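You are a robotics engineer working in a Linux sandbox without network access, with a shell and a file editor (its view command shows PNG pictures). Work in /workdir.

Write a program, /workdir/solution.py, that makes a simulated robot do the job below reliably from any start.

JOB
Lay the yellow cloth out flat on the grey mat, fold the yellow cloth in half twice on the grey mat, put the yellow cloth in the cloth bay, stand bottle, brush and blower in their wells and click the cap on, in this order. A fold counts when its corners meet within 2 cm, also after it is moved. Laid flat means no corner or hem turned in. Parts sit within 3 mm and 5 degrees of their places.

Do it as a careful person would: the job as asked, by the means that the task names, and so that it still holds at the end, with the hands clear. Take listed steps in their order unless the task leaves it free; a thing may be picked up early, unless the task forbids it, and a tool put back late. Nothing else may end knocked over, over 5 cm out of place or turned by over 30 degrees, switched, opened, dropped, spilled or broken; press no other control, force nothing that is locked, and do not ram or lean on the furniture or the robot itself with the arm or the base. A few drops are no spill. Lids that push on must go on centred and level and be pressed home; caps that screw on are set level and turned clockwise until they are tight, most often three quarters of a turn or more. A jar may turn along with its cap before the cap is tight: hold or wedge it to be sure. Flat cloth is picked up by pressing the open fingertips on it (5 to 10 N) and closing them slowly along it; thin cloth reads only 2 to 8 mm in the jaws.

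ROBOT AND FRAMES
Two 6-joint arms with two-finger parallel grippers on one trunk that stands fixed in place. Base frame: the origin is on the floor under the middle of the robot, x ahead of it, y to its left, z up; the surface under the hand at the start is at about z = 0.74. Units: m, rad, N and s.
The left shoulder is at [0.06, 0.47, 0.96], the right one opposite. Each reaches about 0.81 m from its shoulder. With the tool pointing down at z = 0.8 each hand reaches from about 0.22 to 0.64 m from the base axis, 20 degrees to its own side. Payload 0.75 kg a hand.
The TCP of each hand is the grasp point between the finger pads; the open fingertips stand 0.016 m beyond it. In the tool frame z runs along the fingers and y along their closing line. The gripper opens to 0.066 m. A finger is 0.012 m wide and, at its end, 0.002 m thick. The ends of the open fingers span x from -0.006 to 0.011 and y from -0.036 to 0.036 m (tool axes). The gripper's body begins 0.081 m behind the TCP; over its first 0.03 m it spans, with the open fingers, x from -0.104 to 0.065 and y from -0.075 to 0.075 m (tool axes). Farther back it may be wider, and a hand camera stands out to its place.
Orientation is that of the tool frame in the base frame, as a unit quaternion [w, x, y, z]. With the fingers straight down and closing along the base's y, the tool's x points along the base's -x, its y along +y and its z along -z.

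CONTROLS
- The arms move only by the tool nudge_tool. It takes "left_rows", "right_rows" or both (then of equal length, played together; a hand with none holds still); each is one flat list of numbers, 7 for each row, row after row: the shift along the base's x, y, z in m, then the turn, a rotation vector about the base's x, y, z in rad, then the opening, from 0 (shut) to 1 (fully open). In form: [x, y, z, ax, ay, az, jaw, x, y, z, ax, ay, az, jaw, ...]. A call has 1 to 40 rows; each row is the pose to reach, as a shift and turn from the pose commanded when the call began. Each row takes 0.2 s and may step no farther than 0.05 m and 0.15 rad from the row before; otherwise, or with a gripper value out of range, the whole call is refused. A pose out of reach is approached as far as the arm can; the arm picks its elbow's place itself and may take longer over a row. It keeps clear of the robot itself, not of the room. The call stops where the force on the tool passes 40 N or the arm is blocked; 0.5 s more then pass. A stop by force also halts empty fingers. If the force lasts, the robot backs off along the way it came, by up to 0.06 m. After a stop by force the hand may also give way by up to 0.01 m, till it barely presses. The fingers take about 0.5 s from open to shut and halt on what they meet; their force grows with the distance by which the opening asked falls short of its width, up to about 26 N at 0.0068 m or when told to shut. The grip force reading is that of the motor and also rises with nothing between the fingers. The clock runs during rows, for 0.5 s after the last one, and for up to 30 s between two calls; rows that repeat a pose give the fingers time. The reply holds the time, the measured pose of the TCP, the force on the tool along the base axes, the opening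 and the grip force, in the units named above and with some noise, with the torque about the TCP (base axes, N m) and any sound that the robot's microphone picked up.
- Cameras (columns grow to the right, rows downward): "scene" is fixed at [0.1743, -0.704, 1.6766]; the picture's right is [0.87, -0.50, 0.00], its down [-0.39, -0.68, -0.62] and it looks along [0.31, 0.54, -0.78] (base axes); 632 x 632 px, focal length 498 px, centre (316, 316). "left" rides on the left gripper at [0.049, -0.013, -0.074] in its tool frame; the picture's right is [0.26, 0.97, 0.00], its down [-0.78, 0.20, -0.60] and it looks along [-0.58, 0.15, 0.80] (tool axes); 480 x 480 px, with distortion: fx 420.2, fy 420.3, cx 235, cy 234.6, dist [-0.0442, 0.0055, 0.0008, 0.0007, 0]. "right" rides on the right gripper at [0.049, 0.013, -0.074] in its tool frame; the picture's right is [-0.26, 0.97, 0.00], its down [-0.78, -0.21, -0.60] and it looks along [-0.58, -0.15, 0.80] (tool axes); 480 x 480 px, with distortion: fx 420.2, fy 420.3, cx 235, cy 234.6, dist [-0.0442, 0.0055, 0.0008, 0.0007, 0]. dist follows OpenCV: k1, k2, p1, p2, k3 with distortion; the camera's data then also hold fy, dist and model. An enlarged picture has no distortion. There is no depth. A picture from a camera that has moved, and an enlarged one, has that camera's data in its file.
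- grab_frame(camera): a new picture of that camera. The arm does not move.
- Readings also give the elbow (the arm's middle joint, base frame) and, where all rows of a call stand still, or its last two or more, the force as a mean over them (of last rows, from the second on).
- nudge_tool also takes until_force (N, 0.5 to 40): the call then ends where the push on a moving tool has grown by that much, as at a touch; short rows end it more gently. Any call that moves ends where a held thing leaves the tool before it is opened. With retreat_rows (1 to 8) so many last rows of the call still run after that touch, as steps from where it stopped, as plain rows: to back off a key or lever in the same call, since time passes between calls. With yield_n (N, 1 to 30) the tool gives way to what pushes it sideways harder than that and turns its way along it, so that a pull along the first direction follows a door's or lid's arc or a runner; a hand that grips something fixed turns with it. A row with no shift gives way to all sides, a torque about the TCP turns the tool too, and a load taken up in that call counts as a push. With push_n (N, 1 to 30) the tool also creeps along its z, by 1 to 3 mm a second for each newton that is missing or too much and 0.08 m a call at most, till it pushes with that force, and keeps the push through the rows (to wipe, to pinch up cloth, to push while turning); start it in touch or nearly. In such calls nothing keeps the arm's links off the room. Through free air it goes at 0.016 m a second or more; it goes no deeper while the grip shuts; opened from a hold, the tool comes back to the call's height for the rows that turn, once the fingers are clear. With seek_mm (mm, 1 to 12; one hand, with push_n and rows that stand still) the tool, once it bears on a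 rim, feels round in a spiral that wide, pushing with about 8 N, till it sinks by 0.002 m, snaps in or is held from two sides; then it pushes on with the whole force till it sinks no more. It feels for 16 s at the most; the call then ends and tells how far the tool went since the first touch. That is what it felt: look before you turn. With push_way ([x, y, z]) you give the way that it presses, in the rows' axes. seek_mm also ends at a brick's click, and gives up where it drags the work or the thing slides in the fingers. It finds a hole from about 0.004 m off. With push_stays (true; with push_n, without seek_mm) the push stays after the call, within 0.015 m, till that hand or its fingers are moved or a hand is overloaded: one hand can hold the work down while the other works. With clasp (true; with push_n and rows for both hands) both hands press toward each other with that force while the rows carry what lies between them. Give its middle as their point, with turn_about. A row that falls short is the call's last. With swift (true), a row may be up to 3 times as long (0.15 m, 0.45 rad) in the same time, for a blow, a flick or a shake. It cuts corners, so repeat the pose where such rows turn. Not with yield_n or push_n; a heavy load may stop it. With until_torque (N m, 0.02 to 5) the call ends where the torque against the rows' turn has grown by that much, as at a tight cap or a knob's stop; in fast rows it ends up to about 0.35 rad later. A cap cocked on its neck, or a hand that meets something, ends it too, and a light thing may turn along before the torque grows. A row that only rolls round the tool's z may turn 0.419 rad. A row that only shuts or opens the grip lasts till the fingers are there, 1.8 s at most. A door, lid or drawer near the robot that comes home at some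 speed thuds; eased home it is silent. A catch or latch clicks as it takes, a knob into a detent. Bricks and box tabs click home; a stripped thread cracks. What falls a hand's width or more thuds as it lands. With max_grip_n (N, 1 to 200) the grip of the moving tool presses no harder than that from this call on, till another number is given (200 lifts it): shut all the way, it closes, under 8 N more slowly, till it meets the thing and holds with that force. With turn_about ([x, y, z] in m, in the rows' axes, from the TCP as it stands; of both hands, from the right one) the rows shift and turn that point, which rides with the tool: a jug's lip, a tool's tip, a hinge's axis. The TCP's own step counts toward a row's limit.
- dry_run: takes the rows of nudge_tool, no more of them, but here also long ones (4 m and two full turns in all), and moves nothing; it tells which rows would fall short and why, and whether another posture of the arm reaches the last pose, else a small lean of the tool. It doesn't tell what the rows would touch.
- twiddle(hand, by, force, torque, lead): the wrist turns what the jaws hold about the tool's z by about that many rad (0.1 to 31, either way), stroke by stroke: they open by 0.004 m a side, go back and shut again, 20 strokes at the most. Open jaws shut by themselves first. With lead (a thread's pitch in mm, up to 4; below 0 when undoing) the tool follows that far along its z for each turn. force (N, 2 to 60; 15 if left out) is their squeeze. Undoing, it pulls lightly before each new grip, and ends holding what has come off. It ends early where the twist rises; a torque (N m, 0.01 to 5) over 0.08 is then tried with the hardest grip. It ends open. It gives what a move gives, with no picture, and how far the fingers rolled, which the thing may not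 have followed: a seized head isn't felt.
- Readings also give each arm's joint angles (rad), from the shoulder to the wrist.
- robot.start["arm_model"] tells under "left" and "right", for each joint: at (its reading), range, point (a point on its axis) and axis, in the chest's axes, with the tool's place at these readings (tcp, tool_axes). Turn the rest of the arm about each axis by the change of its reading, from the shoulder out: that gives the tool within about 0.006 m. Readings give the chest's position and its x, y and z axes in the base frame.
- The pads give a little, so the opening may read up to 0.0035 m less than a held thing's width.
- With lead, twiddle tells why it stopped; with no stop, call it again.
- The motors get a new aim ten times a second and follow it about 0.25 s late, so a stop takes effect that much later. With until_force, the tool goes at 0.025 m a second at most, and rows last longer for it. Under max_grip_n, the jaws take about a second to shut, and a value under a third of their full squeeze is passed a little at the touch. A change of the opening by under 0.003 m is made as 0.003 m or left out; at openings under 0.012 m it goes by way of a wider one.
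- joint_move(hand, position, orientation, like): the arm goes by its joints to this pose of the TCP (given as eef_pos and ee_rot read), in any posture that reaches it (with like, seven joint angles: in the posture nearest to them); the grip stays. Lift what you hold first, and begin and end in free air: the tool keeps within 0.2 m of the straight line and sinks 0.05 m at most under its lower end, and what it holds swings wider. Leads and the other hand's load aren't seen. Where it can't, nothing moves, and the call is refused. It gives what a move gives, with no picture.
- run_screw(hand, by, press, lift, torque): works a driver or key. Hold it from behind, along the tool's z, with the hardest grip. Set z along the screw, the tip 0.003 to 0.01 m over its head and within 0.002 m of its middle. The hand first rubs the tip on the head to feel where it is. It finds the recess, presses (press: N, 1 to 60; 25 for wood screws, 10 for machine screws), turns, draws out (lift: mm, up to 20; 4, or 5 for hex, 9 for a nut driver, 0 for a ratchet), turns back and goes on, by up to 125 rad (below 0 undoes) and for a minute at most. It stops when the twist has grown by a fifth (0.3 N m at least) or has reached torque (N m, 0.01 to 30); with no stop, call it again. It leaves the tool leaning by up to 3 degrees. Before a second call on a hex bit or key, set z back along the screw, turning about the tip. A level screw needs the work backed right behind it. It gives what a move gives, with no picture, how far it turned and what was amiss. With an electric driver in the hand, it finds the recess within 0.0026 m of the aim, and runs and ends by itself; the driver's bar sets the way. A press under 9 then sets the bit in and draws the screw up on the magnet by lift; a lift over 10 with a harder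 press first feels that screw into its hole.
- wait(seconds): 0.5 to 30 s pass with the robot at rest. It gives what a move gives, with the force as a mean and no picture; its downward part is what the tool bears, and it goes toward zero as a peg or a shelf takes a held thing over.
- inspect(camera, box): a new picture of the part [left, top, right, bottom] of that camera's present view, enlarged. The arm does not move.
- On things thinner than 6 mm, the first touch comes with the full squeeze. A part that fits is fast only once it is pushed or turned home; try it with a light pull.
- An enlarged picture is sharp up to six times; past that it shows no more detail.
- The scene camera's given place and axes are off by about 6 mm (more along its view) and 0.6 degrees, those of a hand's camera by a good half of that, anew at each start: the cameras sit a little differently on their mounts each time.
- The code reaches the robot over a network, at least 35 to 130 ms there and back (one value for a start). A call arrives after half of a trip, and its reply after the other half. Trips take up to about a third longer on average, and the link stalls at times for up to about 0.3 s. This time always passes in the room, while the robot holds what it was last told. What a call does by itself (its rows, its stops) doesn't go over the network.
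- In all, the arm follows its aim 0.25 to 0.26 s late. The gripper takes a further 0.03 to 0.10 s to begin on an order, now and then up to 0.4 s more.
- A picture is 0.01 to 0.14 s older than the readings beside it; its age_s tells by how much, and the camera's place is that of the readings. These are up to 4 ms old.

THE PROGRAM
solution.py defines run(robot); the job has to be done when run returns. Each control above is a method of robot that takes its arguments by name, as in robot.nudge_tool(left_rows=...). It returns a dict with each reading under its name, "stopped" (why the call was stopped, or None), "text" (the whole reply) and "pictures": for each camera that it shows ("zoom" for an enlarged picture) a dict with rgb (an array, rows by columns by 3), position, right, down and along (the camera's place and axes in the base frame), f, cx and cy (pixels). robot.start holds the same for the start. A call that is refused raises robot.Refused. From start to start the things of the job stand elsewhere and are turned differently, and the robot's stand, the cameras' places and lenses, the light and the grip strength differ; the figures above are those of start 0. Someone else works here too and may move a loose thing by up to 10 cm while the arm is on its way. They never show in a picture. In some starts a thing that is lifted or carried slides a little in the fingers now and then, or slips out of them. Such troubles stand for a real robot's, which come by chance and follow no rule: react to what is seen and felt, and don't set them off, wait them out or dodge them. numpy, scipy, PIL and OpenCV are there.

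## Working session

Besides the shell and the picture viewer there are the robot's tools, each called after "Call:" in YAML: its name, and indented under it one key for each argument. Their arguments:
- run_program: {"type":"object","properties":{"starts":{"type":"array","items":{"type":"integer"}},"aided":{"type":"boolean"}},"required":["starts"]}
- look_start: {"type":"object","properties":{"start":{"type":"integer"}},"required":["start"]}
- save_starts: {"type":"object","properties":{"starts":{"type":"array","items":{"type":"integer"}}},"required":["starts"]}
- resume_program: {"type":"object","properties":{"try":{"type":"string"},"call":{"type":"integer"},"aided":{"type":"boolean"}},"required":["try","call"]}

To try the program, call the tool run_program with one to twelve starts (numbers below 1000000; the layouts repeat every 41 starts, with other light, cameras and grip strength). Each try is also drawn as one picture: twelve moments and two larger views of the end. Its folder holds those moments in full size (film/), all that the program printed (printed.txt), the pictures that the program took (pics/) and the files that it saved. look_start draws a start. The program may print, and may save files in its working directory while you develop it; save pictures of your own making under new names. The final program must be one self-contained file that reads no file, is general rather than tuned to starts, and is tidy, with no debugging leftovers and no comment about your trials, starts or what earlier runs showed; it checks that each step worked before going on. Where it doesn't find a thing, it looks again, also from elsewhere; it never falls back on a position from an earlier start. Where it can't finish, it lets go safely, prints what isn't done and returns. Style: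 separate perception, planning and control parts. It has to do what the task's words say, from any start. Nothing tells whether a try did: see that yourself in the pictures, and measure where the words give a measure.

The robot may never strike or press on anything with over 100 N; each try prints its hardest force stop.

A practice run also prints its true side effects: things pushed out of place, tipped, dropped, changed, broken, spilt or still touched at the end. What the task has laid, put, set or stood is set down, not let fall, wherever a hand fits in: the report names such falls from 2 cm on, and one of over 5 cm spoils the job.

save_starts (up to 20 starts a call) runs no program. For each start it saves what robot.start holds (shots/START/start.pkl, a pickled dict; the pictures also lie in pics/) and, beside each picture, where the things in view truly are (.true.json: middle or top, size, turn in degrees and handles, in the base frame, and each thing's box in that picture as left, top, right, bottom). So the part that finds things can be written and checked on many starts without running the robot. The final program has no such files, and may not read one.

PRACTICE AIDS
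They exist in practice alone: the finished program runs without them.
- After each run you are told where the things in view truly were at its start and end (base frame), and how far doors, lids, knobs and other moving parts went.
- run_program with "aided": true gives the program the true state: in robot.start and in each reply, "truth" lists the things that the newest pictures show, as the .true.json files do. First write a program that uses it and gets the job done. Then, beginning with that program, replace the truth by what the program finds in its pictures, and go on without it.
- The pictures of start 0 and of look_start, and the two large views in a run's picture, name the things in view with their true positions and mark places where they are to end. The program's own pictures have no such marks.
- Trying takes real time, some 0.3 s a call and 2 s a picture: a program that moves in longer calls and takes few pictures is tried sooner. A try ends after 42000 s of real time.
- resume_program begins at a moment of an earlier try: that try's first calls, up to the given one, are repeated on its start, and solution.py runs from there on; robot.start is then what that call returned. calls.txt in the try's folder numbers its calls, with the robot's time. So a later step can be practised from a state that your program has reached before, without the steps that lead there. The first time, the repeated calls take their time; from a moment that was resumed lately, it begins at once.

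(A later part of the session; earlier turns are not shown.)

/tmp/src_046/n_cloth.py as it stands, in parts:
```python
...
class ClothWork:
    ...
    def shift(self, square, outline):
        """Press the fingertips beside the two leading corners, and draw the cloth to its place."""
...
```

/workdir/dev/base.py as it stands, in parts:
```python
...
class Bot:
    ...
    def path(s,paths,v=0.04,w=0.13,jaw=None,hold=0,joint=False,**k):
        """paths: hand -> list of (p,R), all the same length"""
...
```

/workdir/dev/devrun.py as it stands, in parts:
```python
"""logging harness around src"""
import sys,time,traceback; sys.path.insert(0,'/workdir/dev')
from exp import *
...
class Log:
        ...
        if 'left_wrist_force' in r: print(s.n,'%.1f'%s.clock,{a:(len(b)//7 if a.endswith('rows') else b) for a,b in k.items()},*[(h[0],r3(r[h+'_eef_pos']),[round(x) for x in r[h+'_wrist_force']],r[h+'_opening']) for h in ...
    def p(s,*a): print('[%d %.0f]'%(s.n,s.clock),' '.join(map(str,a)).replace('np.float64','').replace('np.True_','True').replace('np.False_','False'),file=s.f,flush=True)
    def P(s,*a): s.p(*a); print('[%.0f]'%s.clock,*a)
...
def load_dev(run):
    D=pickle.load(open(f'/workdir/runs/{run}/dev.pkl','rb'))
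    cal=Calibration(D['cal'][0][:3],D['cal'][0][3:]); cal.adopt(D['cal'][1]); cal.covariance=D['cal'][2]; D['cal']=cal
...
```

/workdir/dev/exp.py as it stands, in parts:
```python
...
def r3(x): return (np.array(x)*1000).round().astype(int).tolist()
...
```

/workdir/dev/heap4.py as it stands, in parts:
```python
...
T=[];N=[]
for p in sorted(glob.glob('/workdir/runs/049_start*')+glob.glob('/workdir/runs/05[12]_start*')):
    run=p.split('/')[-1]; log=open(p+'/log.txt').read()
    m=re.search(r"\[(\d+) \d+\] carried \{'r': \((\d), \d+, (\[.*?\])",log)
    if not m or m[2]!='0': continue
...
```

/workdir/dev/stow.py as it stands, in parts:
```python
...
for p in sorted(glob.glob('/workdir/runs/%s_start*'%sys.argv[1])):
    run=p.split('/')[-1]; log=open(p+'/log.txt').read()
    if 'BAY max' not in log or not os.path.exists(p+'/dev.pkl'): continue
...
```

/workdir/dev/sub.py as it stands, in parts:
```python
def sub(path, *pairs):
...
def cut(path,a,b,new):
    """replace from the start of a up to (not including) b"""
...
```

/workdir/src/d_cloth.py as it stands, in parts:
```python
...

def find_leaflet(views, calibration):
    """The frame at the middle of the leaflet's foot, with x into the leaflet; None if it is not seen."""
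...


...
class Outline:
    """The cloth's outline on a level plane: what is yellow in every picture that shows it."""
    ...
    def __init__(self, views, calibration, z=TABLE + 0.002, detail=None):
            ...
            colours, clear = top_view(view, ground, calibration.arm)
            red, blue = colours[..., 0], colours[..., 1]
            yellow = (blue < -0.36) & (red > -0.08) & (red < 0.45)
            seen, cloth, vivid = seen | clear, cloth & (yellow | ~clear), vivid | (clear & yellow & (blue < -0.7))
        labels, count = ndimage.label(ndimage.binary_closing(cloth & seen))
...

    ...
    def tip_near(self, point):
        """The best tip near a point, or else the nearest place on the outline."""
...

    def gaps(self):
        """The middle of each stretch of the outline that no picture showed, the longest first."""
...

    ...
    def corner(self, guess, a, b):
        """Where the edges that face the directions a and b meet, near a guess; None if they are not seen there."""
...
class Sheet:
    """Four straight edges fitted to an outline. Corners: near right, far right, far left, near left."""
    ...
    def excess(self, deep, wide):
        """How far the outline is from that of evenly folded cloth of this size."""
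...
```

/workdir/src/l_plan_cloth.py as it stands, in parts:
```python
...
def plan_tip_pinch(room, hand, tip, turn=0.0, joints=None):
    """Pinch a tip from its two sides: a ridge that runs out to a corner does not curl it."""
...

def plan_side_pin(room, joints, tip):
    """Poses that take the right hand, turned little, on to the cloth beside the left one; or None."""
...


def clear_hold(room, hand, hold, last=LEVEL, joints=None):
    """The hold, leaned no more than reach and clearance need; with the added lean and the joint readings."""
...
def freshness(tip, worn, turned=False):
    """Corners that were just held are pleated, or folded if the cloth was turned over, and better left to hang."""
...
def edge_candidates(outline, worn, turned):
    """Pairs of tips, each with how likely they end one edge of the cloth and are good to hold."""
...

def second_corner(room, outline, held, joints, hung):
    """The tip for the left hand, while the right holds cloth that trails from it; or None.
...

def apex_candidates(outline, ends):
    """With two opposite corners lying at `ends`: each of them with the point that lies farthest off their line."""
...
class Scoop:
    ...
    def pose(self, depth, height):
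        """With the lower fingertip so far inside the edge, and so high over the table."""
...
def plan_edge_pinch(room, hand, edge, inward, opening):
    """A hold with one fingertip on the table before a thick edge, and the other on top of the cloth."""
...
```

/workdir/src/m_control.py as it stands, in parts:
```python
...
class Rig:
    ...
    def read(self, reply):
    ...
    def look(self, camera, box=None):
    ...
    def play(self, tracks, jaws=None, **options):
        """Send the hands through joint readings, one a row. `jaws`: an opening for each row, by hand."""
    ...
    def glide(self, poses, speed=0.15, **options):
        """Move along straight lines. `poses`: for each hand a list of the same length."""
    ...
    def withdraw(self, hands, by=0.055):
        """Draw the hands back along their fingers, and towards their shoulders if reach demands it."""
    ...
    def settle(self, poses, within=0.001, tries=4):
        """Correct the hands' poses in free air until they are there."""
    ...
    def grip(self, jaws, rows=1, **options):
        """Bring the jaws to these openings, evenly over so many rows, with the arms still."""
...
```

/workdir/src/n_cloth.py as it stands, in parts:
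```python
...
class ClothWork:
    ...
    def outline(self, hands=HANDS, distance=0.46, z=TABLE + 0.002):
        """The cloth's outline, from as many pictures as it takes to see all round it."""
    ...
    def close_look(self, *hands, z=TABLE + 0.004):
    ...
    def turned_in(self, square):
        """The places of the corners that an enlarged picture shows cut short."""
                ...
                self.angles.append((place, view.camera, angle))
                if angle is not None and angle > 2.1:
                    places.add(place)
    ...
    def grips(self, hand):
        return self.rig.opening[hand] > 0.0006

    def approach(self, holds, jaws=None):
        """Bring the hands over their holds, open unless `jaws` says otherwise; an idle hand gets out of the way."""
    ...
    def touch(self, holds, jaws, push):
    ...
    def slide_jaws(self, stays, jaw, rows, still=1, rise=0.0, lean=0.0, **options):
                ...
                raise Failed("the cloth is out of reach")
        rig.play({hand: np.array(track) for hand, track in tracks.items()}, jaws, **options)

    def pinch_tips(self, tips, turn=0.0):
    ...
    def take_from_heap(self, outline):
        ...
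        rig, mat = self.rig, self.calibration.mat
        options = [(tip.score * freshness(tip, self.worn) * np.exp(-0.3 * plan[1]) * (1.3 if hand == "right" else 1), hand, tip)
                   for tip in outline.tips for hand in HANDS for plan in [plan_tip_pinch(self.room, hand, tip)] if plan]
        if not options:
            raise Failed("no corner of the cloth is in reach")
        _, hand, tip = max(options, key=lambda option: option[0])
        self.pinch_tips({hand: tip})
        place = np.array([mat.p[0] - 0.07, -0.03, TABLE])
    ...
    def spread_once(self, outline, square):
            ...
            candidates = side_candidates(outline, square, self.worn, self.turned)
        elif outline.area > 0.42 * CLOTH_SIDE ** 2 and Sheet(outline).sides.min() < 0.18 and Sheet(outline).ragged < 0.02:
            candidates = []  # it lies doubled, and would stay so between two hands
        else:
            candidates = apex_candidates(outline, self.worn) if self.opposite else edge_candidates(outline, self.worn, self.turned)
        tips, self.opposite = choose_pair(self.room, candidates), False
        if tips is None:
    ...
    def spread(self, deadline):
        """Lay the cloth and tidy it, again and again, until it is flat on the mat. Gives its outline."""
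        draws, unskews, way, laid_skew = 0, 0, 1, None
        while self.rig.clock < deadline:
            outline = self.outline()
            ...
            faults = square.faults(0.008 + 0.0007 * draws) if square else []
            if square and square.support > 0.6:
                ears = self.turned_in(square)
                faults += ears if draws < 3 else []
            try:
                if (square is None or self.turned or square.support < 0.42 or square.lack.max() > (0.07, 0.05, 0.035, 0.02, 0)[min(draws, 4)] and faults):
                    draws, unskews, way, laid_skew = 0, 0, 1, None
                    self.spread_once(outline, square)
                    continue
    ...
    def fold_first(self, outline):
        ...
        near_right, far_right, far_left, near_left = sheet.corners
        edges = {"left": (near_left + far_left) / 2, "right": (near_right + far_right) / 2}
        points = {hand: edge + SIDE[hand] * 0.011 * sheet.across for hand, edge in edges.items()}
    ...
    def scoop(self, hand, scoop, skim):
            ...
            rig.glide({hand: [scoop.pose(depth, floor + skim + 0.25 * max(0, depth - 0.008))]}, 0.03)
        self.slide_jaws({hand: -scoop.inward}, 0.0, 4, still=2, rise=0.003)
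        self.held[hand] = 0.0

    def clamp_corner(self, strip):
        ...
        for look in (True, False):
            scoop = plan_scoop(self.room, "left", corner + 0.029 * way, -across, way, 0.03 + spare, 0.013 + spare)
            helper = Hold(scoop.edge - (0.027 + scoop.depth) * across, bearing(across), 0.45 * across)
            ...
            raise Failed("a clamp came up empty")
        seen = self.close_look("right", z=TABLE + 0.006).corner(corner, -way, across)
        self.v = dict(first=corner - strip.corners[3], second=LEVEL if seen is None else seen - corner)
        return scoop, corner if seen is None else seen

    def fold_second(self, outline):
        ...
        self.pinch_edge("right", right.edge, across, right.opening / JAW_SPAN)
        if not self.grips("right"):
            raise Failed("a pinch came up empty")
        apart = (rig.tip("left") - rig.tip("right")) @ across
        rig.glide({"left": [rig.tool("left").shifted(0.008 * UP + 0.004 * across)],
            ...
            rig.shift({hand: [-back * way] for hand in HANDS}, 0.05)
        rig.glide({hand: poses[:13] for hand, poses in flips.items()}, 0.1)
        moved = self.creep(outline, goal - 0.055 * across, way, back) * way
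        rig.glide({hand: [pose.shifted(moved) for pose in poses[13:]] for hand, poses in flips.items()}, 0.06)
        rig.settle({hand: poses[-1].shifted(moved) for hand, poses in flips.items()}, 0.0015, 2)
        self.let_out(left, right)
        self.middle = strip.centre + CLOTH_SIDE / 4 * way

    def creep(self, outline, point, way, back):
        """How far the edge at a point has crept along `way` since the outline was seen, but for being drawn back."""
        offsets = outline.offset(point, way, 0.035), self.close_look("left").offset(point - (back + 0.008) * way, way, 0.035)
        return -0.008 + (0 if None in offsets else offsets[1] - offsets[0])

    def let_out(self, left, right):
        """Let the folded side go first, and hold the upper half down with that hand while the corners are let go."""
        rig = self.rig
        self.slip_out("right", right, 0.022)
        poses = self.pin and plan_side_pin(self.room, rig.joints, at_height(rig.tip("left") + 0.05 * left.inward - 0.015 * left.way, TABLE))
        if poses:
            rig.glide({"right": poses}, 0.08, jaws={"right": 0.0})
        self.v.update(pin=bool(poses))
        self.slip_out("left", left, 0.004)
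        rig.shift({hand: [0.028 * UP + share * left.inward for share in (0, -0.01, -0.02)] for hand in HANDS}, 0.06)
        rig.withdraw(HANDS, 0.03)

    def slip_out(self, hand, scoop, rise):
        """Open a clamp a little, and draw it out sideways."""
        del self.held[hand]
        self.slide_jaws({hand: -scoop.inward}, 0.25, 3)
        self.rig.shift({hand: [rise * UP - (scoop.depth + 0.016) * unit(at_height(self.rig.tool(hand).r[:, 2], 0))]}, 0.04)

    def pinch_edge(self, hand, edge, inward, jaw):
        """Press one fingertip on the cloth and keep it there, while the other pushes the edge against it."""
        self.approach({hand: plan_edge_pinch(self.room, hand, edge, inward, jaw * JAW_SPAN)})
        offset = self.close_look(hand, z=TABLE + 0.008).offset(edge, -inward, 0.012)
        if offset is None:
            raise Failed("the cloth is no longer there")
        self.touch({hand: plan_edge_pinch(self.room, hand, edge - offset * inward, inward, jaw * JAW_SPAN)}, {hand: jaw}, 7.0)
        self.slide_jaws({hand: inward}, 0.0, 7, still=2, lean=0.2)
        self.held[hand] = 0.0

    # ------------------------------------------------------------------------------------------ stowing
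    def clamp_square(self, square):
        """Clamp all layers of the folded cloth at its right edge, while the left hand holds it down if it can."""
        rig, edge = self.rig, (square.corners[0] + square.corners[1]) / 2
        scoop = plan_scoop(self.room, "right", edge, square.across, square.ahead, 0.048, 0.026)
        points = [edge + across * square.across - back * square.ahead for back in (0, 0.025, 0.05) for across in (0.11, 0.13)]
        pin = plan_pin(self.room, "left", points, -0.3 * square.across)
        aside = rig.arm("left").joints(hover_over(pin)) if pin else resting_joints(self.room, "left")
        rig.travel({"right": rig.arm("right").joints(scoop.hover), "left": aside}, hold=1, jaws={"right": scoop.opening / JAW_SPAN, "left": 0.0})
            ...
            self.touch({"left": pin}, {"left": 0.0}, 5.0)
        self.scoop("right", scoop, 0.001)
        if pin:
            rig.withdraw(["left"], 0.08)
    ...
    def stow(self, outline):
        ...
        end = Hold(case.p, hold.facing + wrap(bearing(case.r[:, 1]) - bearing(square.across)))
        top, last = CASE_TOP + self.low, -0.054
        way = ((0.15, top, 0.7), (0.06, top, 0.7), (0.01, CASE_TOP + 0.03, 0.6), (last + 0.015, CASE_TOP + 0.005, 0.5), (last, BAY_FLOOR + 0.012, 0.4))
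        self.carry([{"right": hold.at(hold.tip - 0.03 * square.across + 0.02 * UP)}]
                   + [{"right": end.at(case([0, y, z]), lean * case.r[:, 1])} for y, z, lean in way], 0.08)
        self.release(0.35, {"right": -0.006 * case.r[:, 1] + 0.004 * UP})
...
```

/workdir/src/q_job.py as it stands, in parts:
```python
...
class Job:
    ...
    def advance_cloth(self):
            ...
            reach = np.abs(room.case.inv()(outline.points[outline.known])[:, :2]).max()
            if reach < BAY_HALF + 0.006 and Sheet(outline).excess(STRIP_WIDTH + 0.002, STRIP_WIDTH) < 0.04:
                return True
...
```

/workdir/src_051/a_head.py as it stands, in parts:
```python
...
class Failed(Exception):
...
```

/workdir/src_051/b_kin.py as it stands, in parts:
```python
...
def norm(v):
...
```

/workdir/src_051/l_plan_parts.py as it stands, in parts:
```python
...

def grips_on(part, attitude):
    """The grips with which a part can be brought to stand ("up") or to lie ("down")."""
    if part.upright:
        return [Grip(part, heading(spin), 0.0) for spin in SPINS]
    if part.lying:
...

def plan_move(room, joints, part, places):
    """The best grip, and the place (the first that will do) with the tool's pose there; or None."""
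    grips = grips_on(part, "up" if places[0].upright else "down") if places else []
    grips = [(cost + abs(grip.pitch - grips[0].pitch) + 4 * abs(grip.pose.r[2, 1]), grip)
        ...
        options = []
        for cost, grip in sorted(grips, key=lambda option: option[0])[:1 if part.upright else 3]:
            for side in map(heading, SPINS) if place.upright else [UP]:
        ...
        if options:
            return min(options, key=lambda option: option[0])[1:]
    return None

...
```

View /tmp/a.png

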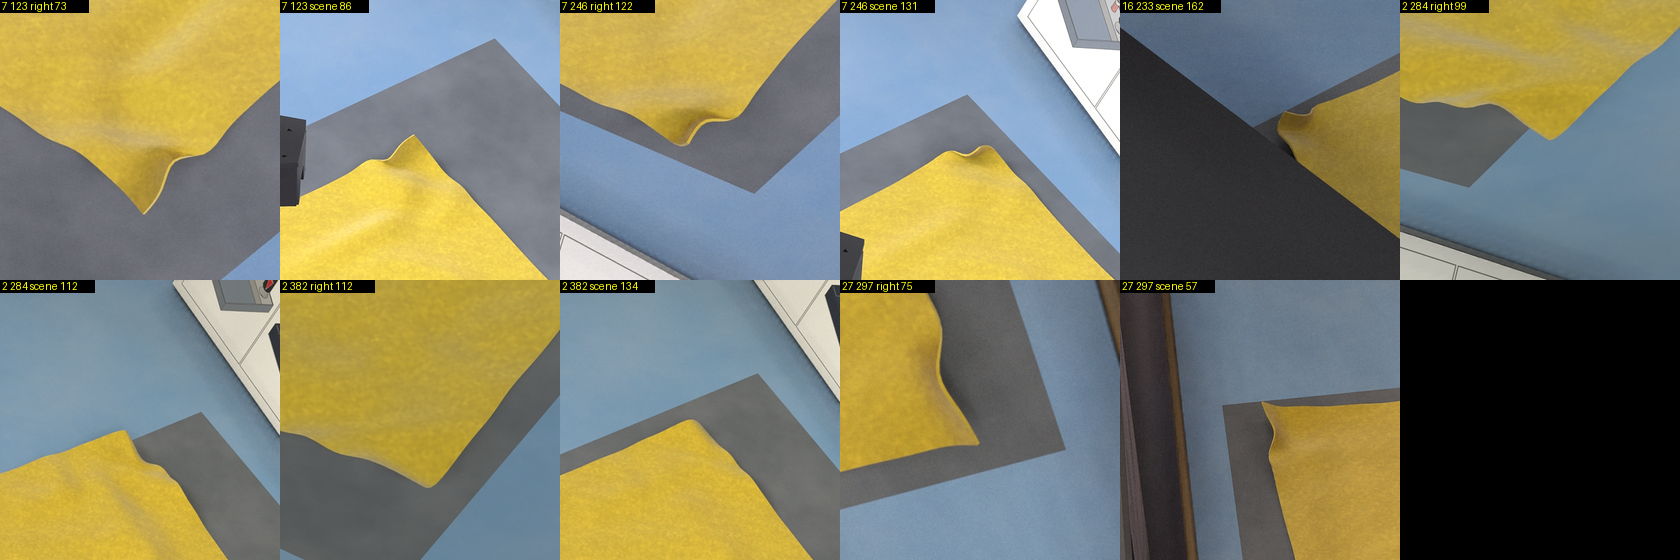

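```bash
cd /workdir/dev; cat > heap5.py <<'E'
import sys,re; sys.path.insert(0,'/workdir/dev')
from devrun import *
for p in sorted(glob.glob('/workdir/runs/04[89]_start*')+glob.glob('/workdir/runs/05[0-9]_start*')):
    run=p.split('/')[-1]
    if not os.path.exists(p+'/dev.pkl'): continue
    D=pickle.load(open(p+'/dev.pkl','rb')); E=[e for e in D['events'] if e['kind']=='outline']
    if not E: continue
    e=E[0]; C=e['C']; tips=[Tip(*t) for t in e['tips']]
    name=lambda t:'%d@%d'%(norm((C-t.point)[:,:2]).argmin(),1000*norm((C-t.point)[:,:2]).min())
    val=lambda t:np.sqrt(t.score)*np.exp(((t.point-e['centre'])@heading(2.8))/.04)
    S=sorted(tips,key=val,reverse=True)[:2]
    print(run.replace('start',''),' | '.join('%s s%.1f b%d v%.1f'%(name(t),t.score,np.degrees(bearing(t.point-e['centre']))%360,val(t)) for t in S))
E
python heap5.py | paste - - | cut -c1-150
```

```text
048_0 0@4 s1.0 b145 v17.4 | 1@20 s1.0 b177 v11.8	048_10 0@12 s1.0 b141 v12.3 | 1@16 s0.1 b166 v2.5
048_11 0@9 s1.0 b167 v15.0 | 3@4 s0.1 b119 v1.3	048_12 0@6 s1.0 b143 v17.0 | 1@3 s0.3 b187 v4.1
048_13 0@4 s1.0 b147 v16.0 | 1@2 s1.0 b197 v7.2	048_14 0@9 s1.0 b177 v15.6 | 3@5 s1.0 b120 v6.2
048_16 0@5 s1.0 b154 v13.6 | 1@21 s0.7 b187 v6.9	048_2 0@6 s1.0 b140 v18.8 | 1@22 s0.6 b172 v9.0
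048_4 0@5 s1.0 b151 v13.2 | 1@22 s1.0 b192 v8.5	048_5 0@7 s1.0 b159 v17.5 | 1@23 s1.0 b193 v8.8
048_7 0@9 s1.0 b176 v23.9 | 1@22 s1.0 b204 v9.1	048_8 0@5 s1.0 b144 v15.2 | 1@22 s0.2 b179 v5.1
049_0 0@5 s1.0 b144 v16.7 | 1@19 s1.0 b177 v11.4	049_10 0@11 s1.0 b144 v12.7 | 1@16 s0.1 b169 v2.8
049_11 0@9 s1.0 b167 v15.1 | 1@31 s0.1 b209 v1.2	049_12 0@6 s1.0 b141 v16.8 | 1@3 s0.3 b186 v4.1
049_13 0@4 s1.0 b147 v16.1 | 1@2 s1.0 b197 v7.2	049_14 0@9 s1.0 b178 v15.6 | 3@6 s0.9 b120 v6.2
049_16 0@3 s1.0 b154 v14.2 | 1@22 s0.8 b187 v7.5	049_2 0@7 s1.0 b140 v18.3 | 1@22 s0.6 b172 v9.3
049_4 0@4 s1.0 b151 v13.2 | 1@23 s1.0 b191 v8.6	049_5 0@8 s1.0 b159 v17.7 | 1@22 s1.0 b194 v8.7
049_7 0@9 s1.0 b176 v23.9 | 1@23 s1.0 b204 v9.3	049_8 0@7 s1.0 b143 v14.8 | 3@4 s1.0 b92 v2.8
050_3 3@1 s1.0 b136 v155.8 | 0@4 s1.0 b226 v9.3	051_18 0@3 s1.0 b184 v15.6 | 3@3 s1.0 b122 v6.5
051_19 0@4 s1.0 b148 v12.9 | 0@54 s0.2 b177 v3.8	051_20 0@4 s1.0 b151 v16.9 | 1@22 s0.7 b185 v8.3
051_22 0@2 s1.0 b134 v12.0 | 1@18 s0.9 b171 v9.2	051_24 0@19 s1.0 b179 v16.6 | 3@6 s0.9 b117 v6.0
051_26 0@8 s1.0 b170 v15.2 | 3@8 s0.9 b109 v4.6	051_28 1@22 s1.0 b180 v15.6 | 0@38 s0.6 b149 v8.9
051_29 0@6 s1.0 b166 v13.7 | 1@3 s0.9 b220 v3.3	051_30 0@10 s1.0 b149 v24.1 | 1@25 s0.6 b179 v11.0
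051_31 0@8 s1.0 b164 v23.1 | 1@20 s1.0 b202 v6.7	051_32 0@5 s1.0 b152 v14.4 | 3@3 s1.0 b84 v1.9
051_34 0@8 s1.0 b143 v11.8 | 1@16 s0.0 b172 v1.5	052_0 0@4 s1.0 b145 v17.5 | 1@20 s1.0 b177 v11.7
052_1 0@7 s1.0 b180 v17.3 | 3@4 s0.6 b120 v4.5	052_16 0@4 s1.0 b154 v13.8 | 1@21 s0.7 b187 v7.2
052_17 0@8 s1.0 b162 v16.4 | 3@5 s0.4 b118 v3.6	052_2 0@7 s1.0 b140 v18.2 | 1@22 s0.6 b172 v9.1
052_22 0@3 s1.0 b135 v12.1 | 1@18 s0.8 b172 v9.2	052_27 0@5 s1.0 b154 v19.1 | 3@4 s0.6 b82 v1.3
052_29 0@5 s1.0 b166 v13.6 | 1@3 s0.9 b221 v3.2	052_3 0@5 s1.0 b149 v17.3 | 1@4 s1.0 b198 v9.4
052_33 0@8 s1.0 b170 v16.2 | 1@26 s0.6 b205 v3.7	052_7 0@9 s1.0 b176 v23.8 | 1@22 s1.0 b205 v9.1
052_9 0@13 s1.0 b147 v16.4 | 1@21 s0.0 b170 v2.3	
```

```bash
cd /workdir/dev; sed -i "s#^montage.*##" heap4.py; python heap4.py | cut -c1-170
```

```text
049_0 -> 3 23 | 2 s0.2 d179 b42 | 3 s0.7 d244 b98
049_10 -> 3 21 | 2 s0.9 d300 b47 | 2 s0.9 d303 b51 | 3 s0.7 d235 b108
049_11 -> 3 27 | 2 s1.0 d299 b51 | 3 s0.8 d152 b113
049_12 -> 3 21 | 2 s0.5 d257 b50 | 3 s0.7 d243 b103
049_13 -> 3 22 | 2? s0.8 d271 b50 | 3 s0.8 d263 b100
049_14 -> 3 28 | 3 s0.8 d172 b119 | 2 s0.3 d285 b66
049_16 -> 3 21 | 3 s0.8 d242 b107
049_2 -> 3 25 | 3 s0.7 d225 b99
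049_4 -> 3 12 | 2? s0.3 d230 b50 | 2 s1.0 d265 b51 | 3 s0.8 d179 b111
049_5 -> 3 19 | 2 s1.0 d297 b54 | 3 s0.8 d201 b104
049_7 -> 3 7 | 3 s0.1 d213 b106
049_8 -> 1 17 | 2? s1.0 d299 b43 | 3 s0.8 d142 b107
051_19 -> 3 22 | 2 s0.9 d227 b50 | 3 s1.0 d185 b121
051_20 -> 3 26 | 2 s1.0 d249 b47 | 3? s0.3 d146 b101
051_24 -> 3 22 | 2 s1.0 d359 b64 | 3 s1.0 d249 b121
051_26 -> 3 22 | 2 s0.4 d280 b42 | 3 s0.9 d254 b91
051_29 -> 3 23 | 2 s1.0 d270 b40 | 3 s0.8 d256 b102
051_30 -> 3 23 | 2? s0.8 d261 b32 | 2 s0.2 d276 b38 | 3 s1.0 d252 b90
051_31 -> 3 21 | 2? s0.4 d249 b33 | 3 s0.8 d255 b89
052_0 -> 3 24 | 2 s0.3 d185 b41 | 3 s0.8 d250 b99
052_1 -> 3 17 | 2 s1.0 d282 b63 | 3 s1.0 d180 b117
052_17 -> 2 13 | 2 s1.0 d271 b43
052_2 -> 3 9 | 2? s0.3 d166 b33 | 3 s0.4 d234 b95
052_29 -> 3 24 | 2 s1.0 d275 b43 | 3 s1.0 d254 b104
052_3 -> 3 24 | 2 s0.6 d271 b68 | 3 s0.8 d171 b116
052_33 -> 3 22 | 2? s0.3 d315 b50 | 3 s0.8 d255 b96
052_7 -> 3 7 | 2 s1.0 d353 b58
052_9 -> 3 25 | 2? s0.9 d275 b47 | 3 s1.0 d266 b99
```

```bash
cd /workdir; python dev/story.py 052_0:415:860 052_1:420:860 052_3:375:860 052_29:465:860 052_27:575:860 052_2:650:860 052_17:0:420 052_22:0:400 | sed -E 's/ E\[.*\] (pinch|=>)/ \1/; s/ z\[[^]]*\]//; s/ T\[[^]]*\]//; s/!!STOP stopped in row [0-9]+ \((.)[a-z]+ hand\): the (.....)[a-z ]*/ STOP\1:\2/g' | cut -c1-210
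```

```text
== 052_0:415:860
pinch r1@179/3.6
 440: A0.20 !!FAILED spread no second corner is in reach ['spread_once', '
 452: A0.18 pinch r1@56/4.3
 487: A0.28 pinch r1@31/3.0 l3@29/7.6 str 327 => lay FLIP
 542: A0.49 pinch l3@25/3.6 r2@21/3.0 str 250 => lay
 596: A0.91 sk14.2 sup0.62 q-4.3 [2,58,1,35] {16:58,48:35} => draw [42, -24]
 619: A0.94 sk13.6 sup0.72 q-1.0 [5,50,1,16] {16:50,48:16} => draw [-38, -9]
 644: A0.96 sk13.2 sup0.85 q-0.5 [2,51,2,9] {16:51} pinch l3@22/4.0 r2@28/3.6 => lay FLIP
 678: A0.90 sk-0.9 sup0.70 q-0.5 [5,8,14,5] {32:14,21:32} pinch l0@24/2.6 r1@21/2.6 => lay
 717: A0.94 sk0.1 sup0.73 q-1.0 [9,2,1,20] {0:9,48:20,55:16} => draw [38, -6]
 741: A0.98 sk0.7 sup0.88 q1.2 [6,7,4,5] {} => draw [-25, -3]
 762: A0.99 sk0.5 sup0.95 q0.7 [3,6,2,2] {} pinch l3@142/2.3 r1@143/2.6
 800: A0.51 F1 far/near [-4,0,3] [0,6,4] sheet [318,159,315,151] 9 excess 12 548 pinch l0@23/2.6 r0@114/2.3
== 052_1:420:860
 420: A0.28 pinch r0@181/3.6
 452: A0.22 pinch r3@104/2.4 l2@16/2.7 str 201 => lay FLIP
 496: A0.35 pinch r0@4/8.7  STOPr:held !!FAILED spread the cloth slipped out ['take_from_heap', 'drag
 519: A0.32 pinch r1@22/3.0
 553: A0.52 pinch r1@22/2.1 l3@15/2.7 str 367 => lay (opposite)
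 596: A0.46 pinch l2@32/3.6 r1@8/1.8 str 271 => lay FLIP
 645: A0.44 pinch r2@26/3.0
 677: A0.38 pinch r2@29/2.7 l0@2/3.9 str 369 => lay (opposite)
 720: A0.36 pinch l0@10/6.3 r3@49/2.4 str 229 => lay FLIP
 768: A0.45 pinch r2@16/2.4
 798: A0.37 pinch r2@15/2.4 l0@26/2.7 str 366 => lay (opposite)
 835: A0.31  STOPl:held 0@16/2.1 r1@70/2.7
== 052_3:375:860
 375: A0.27 pinch r0@183/6.7
 404: A0.21 !!FAILED spread no second corner is in reach ['spread_once', '
 416: A0.20 pinch r2@13/2.8
 454: A0.37 pinch r2@12/2.5 l0@18/2.8 str 352
== 052_29:465:860
pinch r1@185/2.6
 500: A0.22 !!FAILED spread no second corner is in reach ['spread_once', '
 517: A0.18 pinch r3@51/2.6
 552: A0.26 pinch r2@58/1.7 l0@12/5.9 str 298 => lay FLIP
 607: A0.26 pinch l0@4/3.6 r2@18/5.3 str 268 => lay
 651: A0.41 pinch l1@67/4.0 r2@128/4.3 str 263 => lay FLIP
 690: A0.35 pinch r2@78/2.6
 721: A0.28 pinch r2@53/2.3 l0@20/4.3 str 301 => lay FLIP
 780: A0.34 pinch l0@58/5.9 r3@6/3.6 str 283 => lay
 838: A0.24 pinch l1@12/4.6 r3@52/4.3
== 052_27:575:860
 576: A0.25  STOPr:held 3@113/2.8
 611: A0.15 !!FAILED spread no second corner is in reach ['spread_once', '
 624: A0.18 pinch r1@109/3.6
 655: A0.20 !!FAILED spread no second corner is in reach ['spread_once', '
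 668: A0.17  STOPr:held 3@21/4.0
 700: A0.21 pinch r3@18/2.4 l1@72/6.4 str 251 => lay FLIP
 753: A0.30 pinch r3@69/3.6
 786: A0.29 pinch r3@65/3.6 l1@96/7.6 str 282 => lay FLIP
 830: A0.39 pinch l2@12/4.4 r0@16/3.2 str 282
== 052_2:650:860
pinch r0@171/2.7
 675: A0.23 !!FAILED spread no second corner is in reach ['spread_once', '
 687: A0.13 pinch r1@70/4.3
 718: A0.21 !!FAILED spread no second corner is in reach ['spread_once', '
 730: A0.13 pinch r2@138/3.5 !!FAILED spread the cloth slipped out ['take_from_heap', 'drag
 764: A0.16 pinch l0@56/2.0
 790: A0.22 pinch r2@62/4.3
 821: A0.20 !!FAILED spread no second corner is in reach ['spread_once', '
 833: A0.14 pinch r2@7/3.5
 860: A0.21 !!FAILED spread no second corner is in reach ['spread_once', '
== 052_17:0:420
 73: A0.20 pinch l0@29/7.8
 101: A0.37 pinch r0@27/1.7
 119: A0.45 pinch r0@27/1.7 l2@13/0.9 !!FAILED spread the cloth slipped out ['spread_once', 'stretch
 146: A0.34 pinch l2@18/3.2
 176: A0.30 pinch r2@11/7.0
 202: A0.20 pinch r2@11/4.8 l1@14/4.1 str 184 => lay FLIP
 242: A0.23 pinch r0@22/2.2
 273: A0.49 pinch r0@23/2.0 l2@30/2.4 str 368 => lay (opposite)
 308: A0.37  STOPr:force1@81/4.3 r0@26/0.0 pinch l1@81/4.1 r0@12/0.0 !!FAILED spread a pinch came up empty ['spread_once', 'pinch_t
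 345: A0.38 pinch l2@103/2.2 r0@19/2.7 str 347 => lay (opposite)
 390: A0.42  STOPr:held 3@40/0.2 r0@19/2.4
== 052_22:0:400
 148: A0.20 pinch r2@22/2.6
 167: A0.40 pinch r2@21/2.6 l0@20/2.4 str 367 => lay (opposite)
 206: A0.52 pinch r2@19/1.9
 234: A0.46 pinch r2@19/1.9 l0@28/2.9 str 371 => lay (opposite)
 274: A0.45 pinch r2@18/7.0
 307: A0.47 pinch r2@17/2.2 l0@29/2.4 str 370 => lay (opposite)
 346: A0.43 pinch l0@14/1.9 r3@76/2.2 str 324 => lay FLIP
 399: A0.63 sup0.47 q-0.5 [160,3,33,56] {0:160,32:33,48:56}
```

```bash
cd /workdir/dev; cat > heap6.py <<'E'
import sys,re; sys.path.insert(0,'/workdir/dev')
from devrun import *
for p in sorted(glob.glob('/workdir/runs/049_start*')+glob.glob('/workdir/runs/05[12]_start*')):
    run=p.split('/')[-1]; log=open(p+'/log.txt').read()
    m=re.search(r"\[(\d+) \d+\] carried \{'r': \((\d), \d+, (\[.*?\])",log)
    if not m or m[2]!='0': continue
    D=pickle.load(open(p+'/dev.pkl','rb')); e=[e for e in D['events'] if e['kind']=='outline' and e['n']>int(m[1])][0]; C=e['C']; held=at_height(np.array(eval(m[3]))/1000,TABLE)
    P=e['points']; tips=[Tip(*t) for t in e['tips']]
    ok=[t for t in tips if norm(t.point-held)>.13 and 1.35<bearing(t.point-held)<2.3]
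    print(run[2:].replace('start',''),[r3(norm((P[(P@heading(np.radians(a))).argmax()]-C[3])[:2])) for a in (110,125,140,155)],[(round(t.score,1),r3(norm((t.point-C[3])[:2]))) for t in ok],end='\n')
E
python heap6.py | sed 's/np.float64//g; s/, /,/g' | paste - -
```

```text
9_0 [5,5,4,4] [((0.7),4)]	9_10 [10,4,4,2] [((0.7),2)]
9_11 [126,109,28,6] [((0.8),3)]	9_12 [3,3,3,3] [((0.7),3)]
9_13 [3,2,2,3] [((0.8),2)]	9_14 [176,91,16,3] [((0.8),3)]
9_16 [6,4,4,3] [((0.8),4)]	9_2 [3,3,3,3] [((0.7),3)]
9_4 [136,39,12,3] [((0.1),41),((0.8),3)]	9_5 [115,5,4,4] [((0.0),45),((0.8),4)]
9_7 [80,53,53,23] [((0.0),53),((0.1),23)]	9_8 [160,61,21,4] [((0.0),61),((0.8),3)]
1_19 [23,3,2,2] [((0.0),46),((0.0),45),((1.0),2)]	1_20 [157,46,45,33] [((0.3),48)]
1_24 [168,9,5,3] [((1.0),3)]	1_26 [4,4,3,4] [((0.9),3)]
1_29 [4,4,3,3] [((0.8),3)]	1_30 [5,4,4,5] [((1.0),4)]
1_31 [3,3,3,5] [((0.8),3)]	2_0 [7,4,4,3] [((0.8),3)]
2_1 [139,112,3,1] [((1.0),2)]	2_17 [77,71,25,25] [((0.1),25)]
2_2 [23,23,22,22] [((0.4),22)]	2_29 [4,3,3,3] [((1.0),3)]
2_3 [161,48,6,4] [((0.8),3)]	2_33 [5,3,3,3] [((0.8),3)]
2_7 [156,56,55,25] [((0.0),55),((0.0),25)]	2_9 [4,3,3,3] [((1.0),3)]
```

```bash
cd /workdir; cp -r src src_052; cat dev/sub.py; python - <<'E'
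import sys; sys.path.insert(0,'dev')
from sub import sub,cut
sub('src/d_cloth.py',
('''def find_leaflet(views''','''def is_yellow(colours):
    red, blue = colours[..., 0], colours[..., 1]
    return (blue < -0.36) & (red > -0.08) & (red < 0.45)


def side_offset(view, corner, way, outward):
    """How far outside of a far corner the cloth's side runs, if any of it shows between the fingers; or None."""
    along, out = np.meshgrid(np.arange(-0.03, 0.02, 0.001), np.arange(-0.03, 0.03, 0.001))
    ground = at_height(corner + along[..., None] * way + out[..., None] * outward, TABLE + 0.005)
    cloth = ndimage.binary_opening(is_yellow(sample(view.colours(), view.project(ground))) & view.shows(ground, 2))
    return np.percentile(np.where(cloth, out, -1).max(0)[cloth.any(0)], 80) if cloth.sum() > 30 else None


def find_leaflet(views'''),
('''            red, blue = colours[..., 0], colours[..., 1]
            yellow = (blue < -0.36) & (red > -0.08) & (red < 0.45)
            seen, cloth, vivid = seen | clear, cloth & (yellow | ~clear), vivid | (clear & yellow & (blue < -0.7))''',
'''            yellow = is_yellow(colours)
            seen, cloth, vivid = seen | clear, cloth & (yellow | ~clear), vivid | (clear & yellow & (colours[..., 1] < -0.7))'''),
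('''    def gaps(self):''','''    def tip_towards(self, way):
        return self.tip_near(self.points[(self.points @ way).argmax()])

    def gaps(self):'''))
cut('src/l_plan_cloth.py','def plan_side_pin(','def clear_hold(','')
cut('src/l_plan_cloth.py','def second_corner(','def apex_candidates(','''def first_corner(room, outline, worn):
    """The hand and the tip to draw a heap out by. Of an untouched heap, the tip that sticks out most at its near side."""
    options = []
    for tip, hand in product(outline.tips, HANDS):
        plan = plan_tip_pinch(room, hand, tip)
        if plan and worn:
            options.append((tip.score * freshness(tip, worn) * np.exp(-0.3 * plan[1]) * (1.3 if hand == "right" else 1), hand, tip))
        elif plan:
            sticks_out = (tip.point - outline.centre) @ heading(2.8)
            options.append((np.sqrt(tip.score) * np.exp(sticks_out / 0.04) * (1.3 if hand == "left" else 1), hand, tip))
    if not options:
        raise Failed("no corner of the cloth is in reach")
    return max(options, key=lambda option: option[0])[1:]


def second_corner(room, outline, held, joints, hung):
    """The tip for the left hand, while the right holds cloth that trails from it; or None.

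    The end of the near hem is preferred. Once the cloth has hung, its farthest point is a corner for certain."""
    held, options = at_height(held, TABLE), []
    farthest = outline.tip_near(outline.points[norm(outline.points - held).argmax()])
    for tip in outline.tips + [farthest] if hung else [outline.tip_towards(heading(2.65))]:
        apart = norm(tip.point - held)
        plan = apart > 0.13 and plan_tip_pinch(room, "left", tip, 0.0, joints)
        if plan:
            worth = np.sqrt(tip.score) * np.exp(-(max(0, apart - 0.27) / 0.06) ** 2) * np.interp((tip.point - held)[0], [0.04, 0.12], [1, 0.35])
            options.append(((max(worth, 0.55) if tip is farthest or not hung else worth) * np.exp(-0.3 * plan[1]), tip))
    return max((option for option in options if option[0] > 0.03), key=lambda option: option[0], default=(0, None))[1]


''')
sub('src/n_cloth.py',
('''                if angle is not None and angle > 2.1:''','''                if angle is not None and angle > (2.27 if view.camera == "scene" else 2.53):'''),
('''        return self.rig.opening[hand] > 0.0006''','''        return 0.0006 < self.rig.opening[hand] < 0.012'''),
('''        rig.play({hand: np.array(track) for hand, track in tracks.items()}, jaws, **options)
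''','''        return rig.play({hand: np.array(track) for hand, track in tracks.items()}, jaws, **options)
'''),
('''        options = [(tip.score * freshness(tip, self.worn) * np.exp(-0.3 * plan[1]) * (1.3 if hand == "right" else 1), hand, tip)
                   for tip in outline.tips for hand in HANDS for plan in [plan_tip_pinch(self.room, hand, tip)] if plan]
        if not options:
            raise Failed("no corner of the cloth is in reach")
        _, hand, tip = max(options, key=lambda option: option[0])
''','''        hand, tip = first_corner(self.room, outline, self.worn)
'''),
('''        elif outline.area > 0.42 * CLOTH_SIDE ** 2 and Sheet(outline).sides.min() < 0.18 and Sheet(outline).ragged < 0.02:
            candidates = []  # it lies doubled, and would stay so between two hands
        else:
            candidates = apex_candidates(outline, self.worn) if self.opposite else edge_candidates(outline, self.worn, self.turned)
''','''        elif self.opposite:
            candidates = apex_candidates(outline, self.worn)
        elif not self.worn or Sheet(outline).excess(CLOTH_SIDE, STRIP_WIDTH) < 0.03:
            candidates = []  # an untouched heap, or doubled cloth that would stay so between two hands
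        else:
            candidates = edge_candidates(outline, self.worn, self.turned)
'''),
('''        draws, unskews, way, laid_skew = 0, 0, 1, None
        while''','''        draws, unskews, way, laid_skew, curled = 0, 0, 1, None, 0
        while'''),
('''            if square and square.support > 0.6:
                ears = self.turned_in(square)
                faults += ears if draws < 3 else []
            try:
                if (square is None or self.turned or square.support < 0.42 or square.lack.max() > (0.07, 0.05, 0.035, 0.02, 0)[min(draws, 4)] and faults):
                    draws, unskews, way, laid_skew = 0, 0, 1, None
''','''            curls = self.turned_in(square) if square and square.support > 0.6 and not self.turned and curled < 2 else []
            faults += curls
            try:
                if (square is None or self.turned or square.support < 0.42 or curls and draws >= 2
                        or faults and square.lack.max() > (0.07, 0.05, 0.035, 0.02, 0)[min(draws, 4)]):
                    draws, unskews, way, laid_skew, curled = 0, 0, 1, None, curled + bool(curls and draws)
'''),
('''        edges = {"left": (near_left + far_left) / 2, "right"''','''        edges = {"left": (near_left + far_left) / 2 + 0.003 * sheet.ahead, "right"'''),
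('''        self.slide_jaws({hand: -scoop.inward}, 0.0, 4, still=2, rise=0.003)
''','''        if self.slide_jaws({hand: -scoop.inward}, 0.0, 4, still=2, rise=0.003):
            rig.grip({hand: 0.0}, 2)
'''),
('''0.03 + spare, 0.013 + spare)''','''0.03 + spare, 0.014 + spare)'''),
('''        seen = self.close_look("right", z=TABLE + 0.006).corner(corner, -way, across)
        self.v = dict(first=corner - strip.corners[3], second=LEVEL if seen is None else seen - corner)
        return scoop, corner if seen is None else seen
''','''        self.v = dict(first=corner - strip.corners[3])
        return scoop, (corner + strip.corners[3]) / 2
'''),
('''        if not self.grips("right"):
            raise Failed("a pinch came up empty")
        apart = (rig''','''        apart = (rig'''),
)
cut('src/n_cloth.py','''        rig.glide({hand: poses[:13]''','''    def slip_out(''','''        rig.glide({hand: poses[:13] for hand, poses in flips.items()}, 0.1)
        moved = self.creep(outline, goal, strip, back)
        for share in (1, 0.6, 0.3, 0):
            lasts = {hand: [pose.shifted(share * moved) for pose in poses[13:]] for hand, poses in flips.items()}
            if all(straight_path(rig.arm(hand), rig.joints[hand], poses) is not None for hand, poses in lasts.items()):
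                break
        self.v.update(share=share * 0.001)
        rig.glide(lasts, 0.06)
        rig.settle({hand: poses[-1] for hand, poses in lasts.items()}, 0.0015, 2)
        if not all(self.grips(hand) for hand in HANDS):
            raise Failed("the cloth slipped out")
        self.let_out(left, right)
        self.middle = strip.centre + CLOTH_SIDE / 4 * way

    def creep(self, outline, corner, strip, back):
        """How much more than usual the strip's far corner has crept since the outline was seen, but for being drawn back."""
        view, way, across = self.rig.look("left"), strip.ahead, strip.across
        edge, drawn = corner - 0.055 * across, (back + 0.008) * way
        offsets = outline.offset(edge, way, 0.035), Outline([view], self.calibration, TABLE + 0.004).offset(edge - drawn, way, 0.035)
        aside = side_offset(view, corner - drawn, way, across)
        return (0 if None in offsets else offsets[1] - offsets[0]) * way + (0 if aside is None else aside + 0.006) * across

    def let_out(self, left, right):
        """Let the folded side go first, then the corners."""
        self.slip_out("right", right, 0.022)
        self.slip_out("left", left, 0.004)
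        self.rig.shift({hand: [0.028 * UP + share * left.inward for share in (0, -0.01, -0.02)] for hand in HANDS}, 0.06)
        self.rig.withdraw(HANDS, 0.03)

''')
cut('src/n_cloth.py','''    def pinch_edge(''','''    # ------------------------------------------------------------------------------------------ stowing''','''    def pinch_edge(self, hand, edge, inward, jaw):
        """Press one fingertip on the cloth and keep it there, while the other pushes the edge against it."""
        rig = self.rig
        for push in (6.0, 5.0, 7.0):
            self.approach({hand: plan_edge_pinch(self.room, hand, edge, inward, jaw * JAW_SPAN)})
            offset = self.close_look(hand, z=TABLE + 0.008).offset(edge, -inward, 0.012)
            if offset is None:
                raise Failed("the cloth is no longer there")
            self.touch({hand: plan_edge_pinch(self.room, hand, edge - offset * inward, inward, jaw * JAW_SPAN)}, {hand: jaw}, push)
            self.slide_jaws({hand: inward}, 0.0, 7, still=2, lean=0.2)
            if self.grips(hand):
                self.held[hand] = 0.0
                return
            rig.shift({hand: [0.006 * UP]}, 0.03, {hand: max(0.3, rig.opening[hand] / JAW_SPAN)})
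            rig.withdraw([hand], 0.04)
        raise Failed("a pinch came up empty")

''')
sub('src/n_cloth.py',
('''        self.scoop("right", scoop, 0.001)
        if pin:''','''        for skim in (self.skim, -0.001, -0.002):
            if "right" in self.held:
                self.slip_out("right", scoop, 0.0)
                rig.glide({"right": [scoop.hover]}, 0.06, jaws={"right": scoop.opening / JAW_SPAN})
            self.scoop("right", scoop, skim)
            if 0.0025 < rig.opening["right"] < 0.006:  # the thickness of four layers
                break
        if pin:'''),
('''top, last = CASE_TOP + self.low, -0.054''','''top, last = CASE_TOP + self.low, -0.044'''),
('''case([0, y, z]), lean''','''case([-0.003, y, z]), lean'''))
sub('src/q_job.py',('STRIP_WIDTH) < 0.04:','STRIP_WIDTH) < 0.03:'))
sub('src/l_plan_parts.py',
('''def grips_on(part, attitude):
    """The grips with which a part can be brought to stand ("up") or to lie ("down")."""
    if part.upright:
        return [Grip(part, heading(spin), 0.0) for spin in SPINS]''','''def grips_on(part, attitude, pitch):
    """The grips with which a part can be brought to stand ("up") or to lie ("down"); `pitch` is for one that stands."""
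    if part.upright:
        return [Grip(part, heading(spin), pitch, flip) for spin in SPINS for flip in ((1, -1) if pitch else (1,))]'''),
('''def plan_move(room, joints, part, places):''','''def plan_move(room, joints, part, places, pitch=0.0):'''),
('''"up" if places[0].upright else "down") if places''','''"up" if places[0].upright else "down", pitch) if places'''),
('''[:1 if part.upright else 3]:''','''[:6 if pitch else 1 if part.upright else 3]:'''),
('''            return min(options, key=lambda option: option[0])[1:]
    return None''','''            return min(options, key=lambda option: option[0])[1:]
    return plan_move(room, joints, part, places, 0.3) if part.upright and not pitch else None'''))
E
grep -n "self.beyond\|self.wider\|self.high\|self.taut\|self.low\|self.skim\|self.pin\b" src/*.py | cut -c1-170
```

```text
def sub(path, *pairs):
    path=path if path.startswith('/') else '/workdir/'+path
    s=open(path).read()
    for a,b in pairs:
        assert s.count(a)==1,(path,a,s.count(a)); s=s.replace(a,b)
    open(path,'w').write(s)
def cut(path,a,b,new):
    """replace from the start of a up to (not including) b"""
    path=path if path.startswith('/') else '/workdir/'+path; s=open(path).read(); i=s.index(a); j=s.index(b,i) if b else len(s); open(path,'w').write(s[:i]+new+s[j:])
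src/n_cloth.py:420:                   "right": [plan_lean_over(self.room, "right", rig.tip("right") + 0.012 * UP - self.taut * across, right)]}, 0.06)
src/n_cloth.py:421:        far = at_height(goal + (tail @ way + self.beyond) * way - (tail @ across - self.wider) * across, TABLE + self.high)
src/n_cloth.py:501:        for skim in (self.skim, -0.001, -0.002):
src/n_cloth.py:519:        top, last = CASE_TOP + self.low, -0.044
src/o_parts.py:127:            self.lower(place, pose)
```

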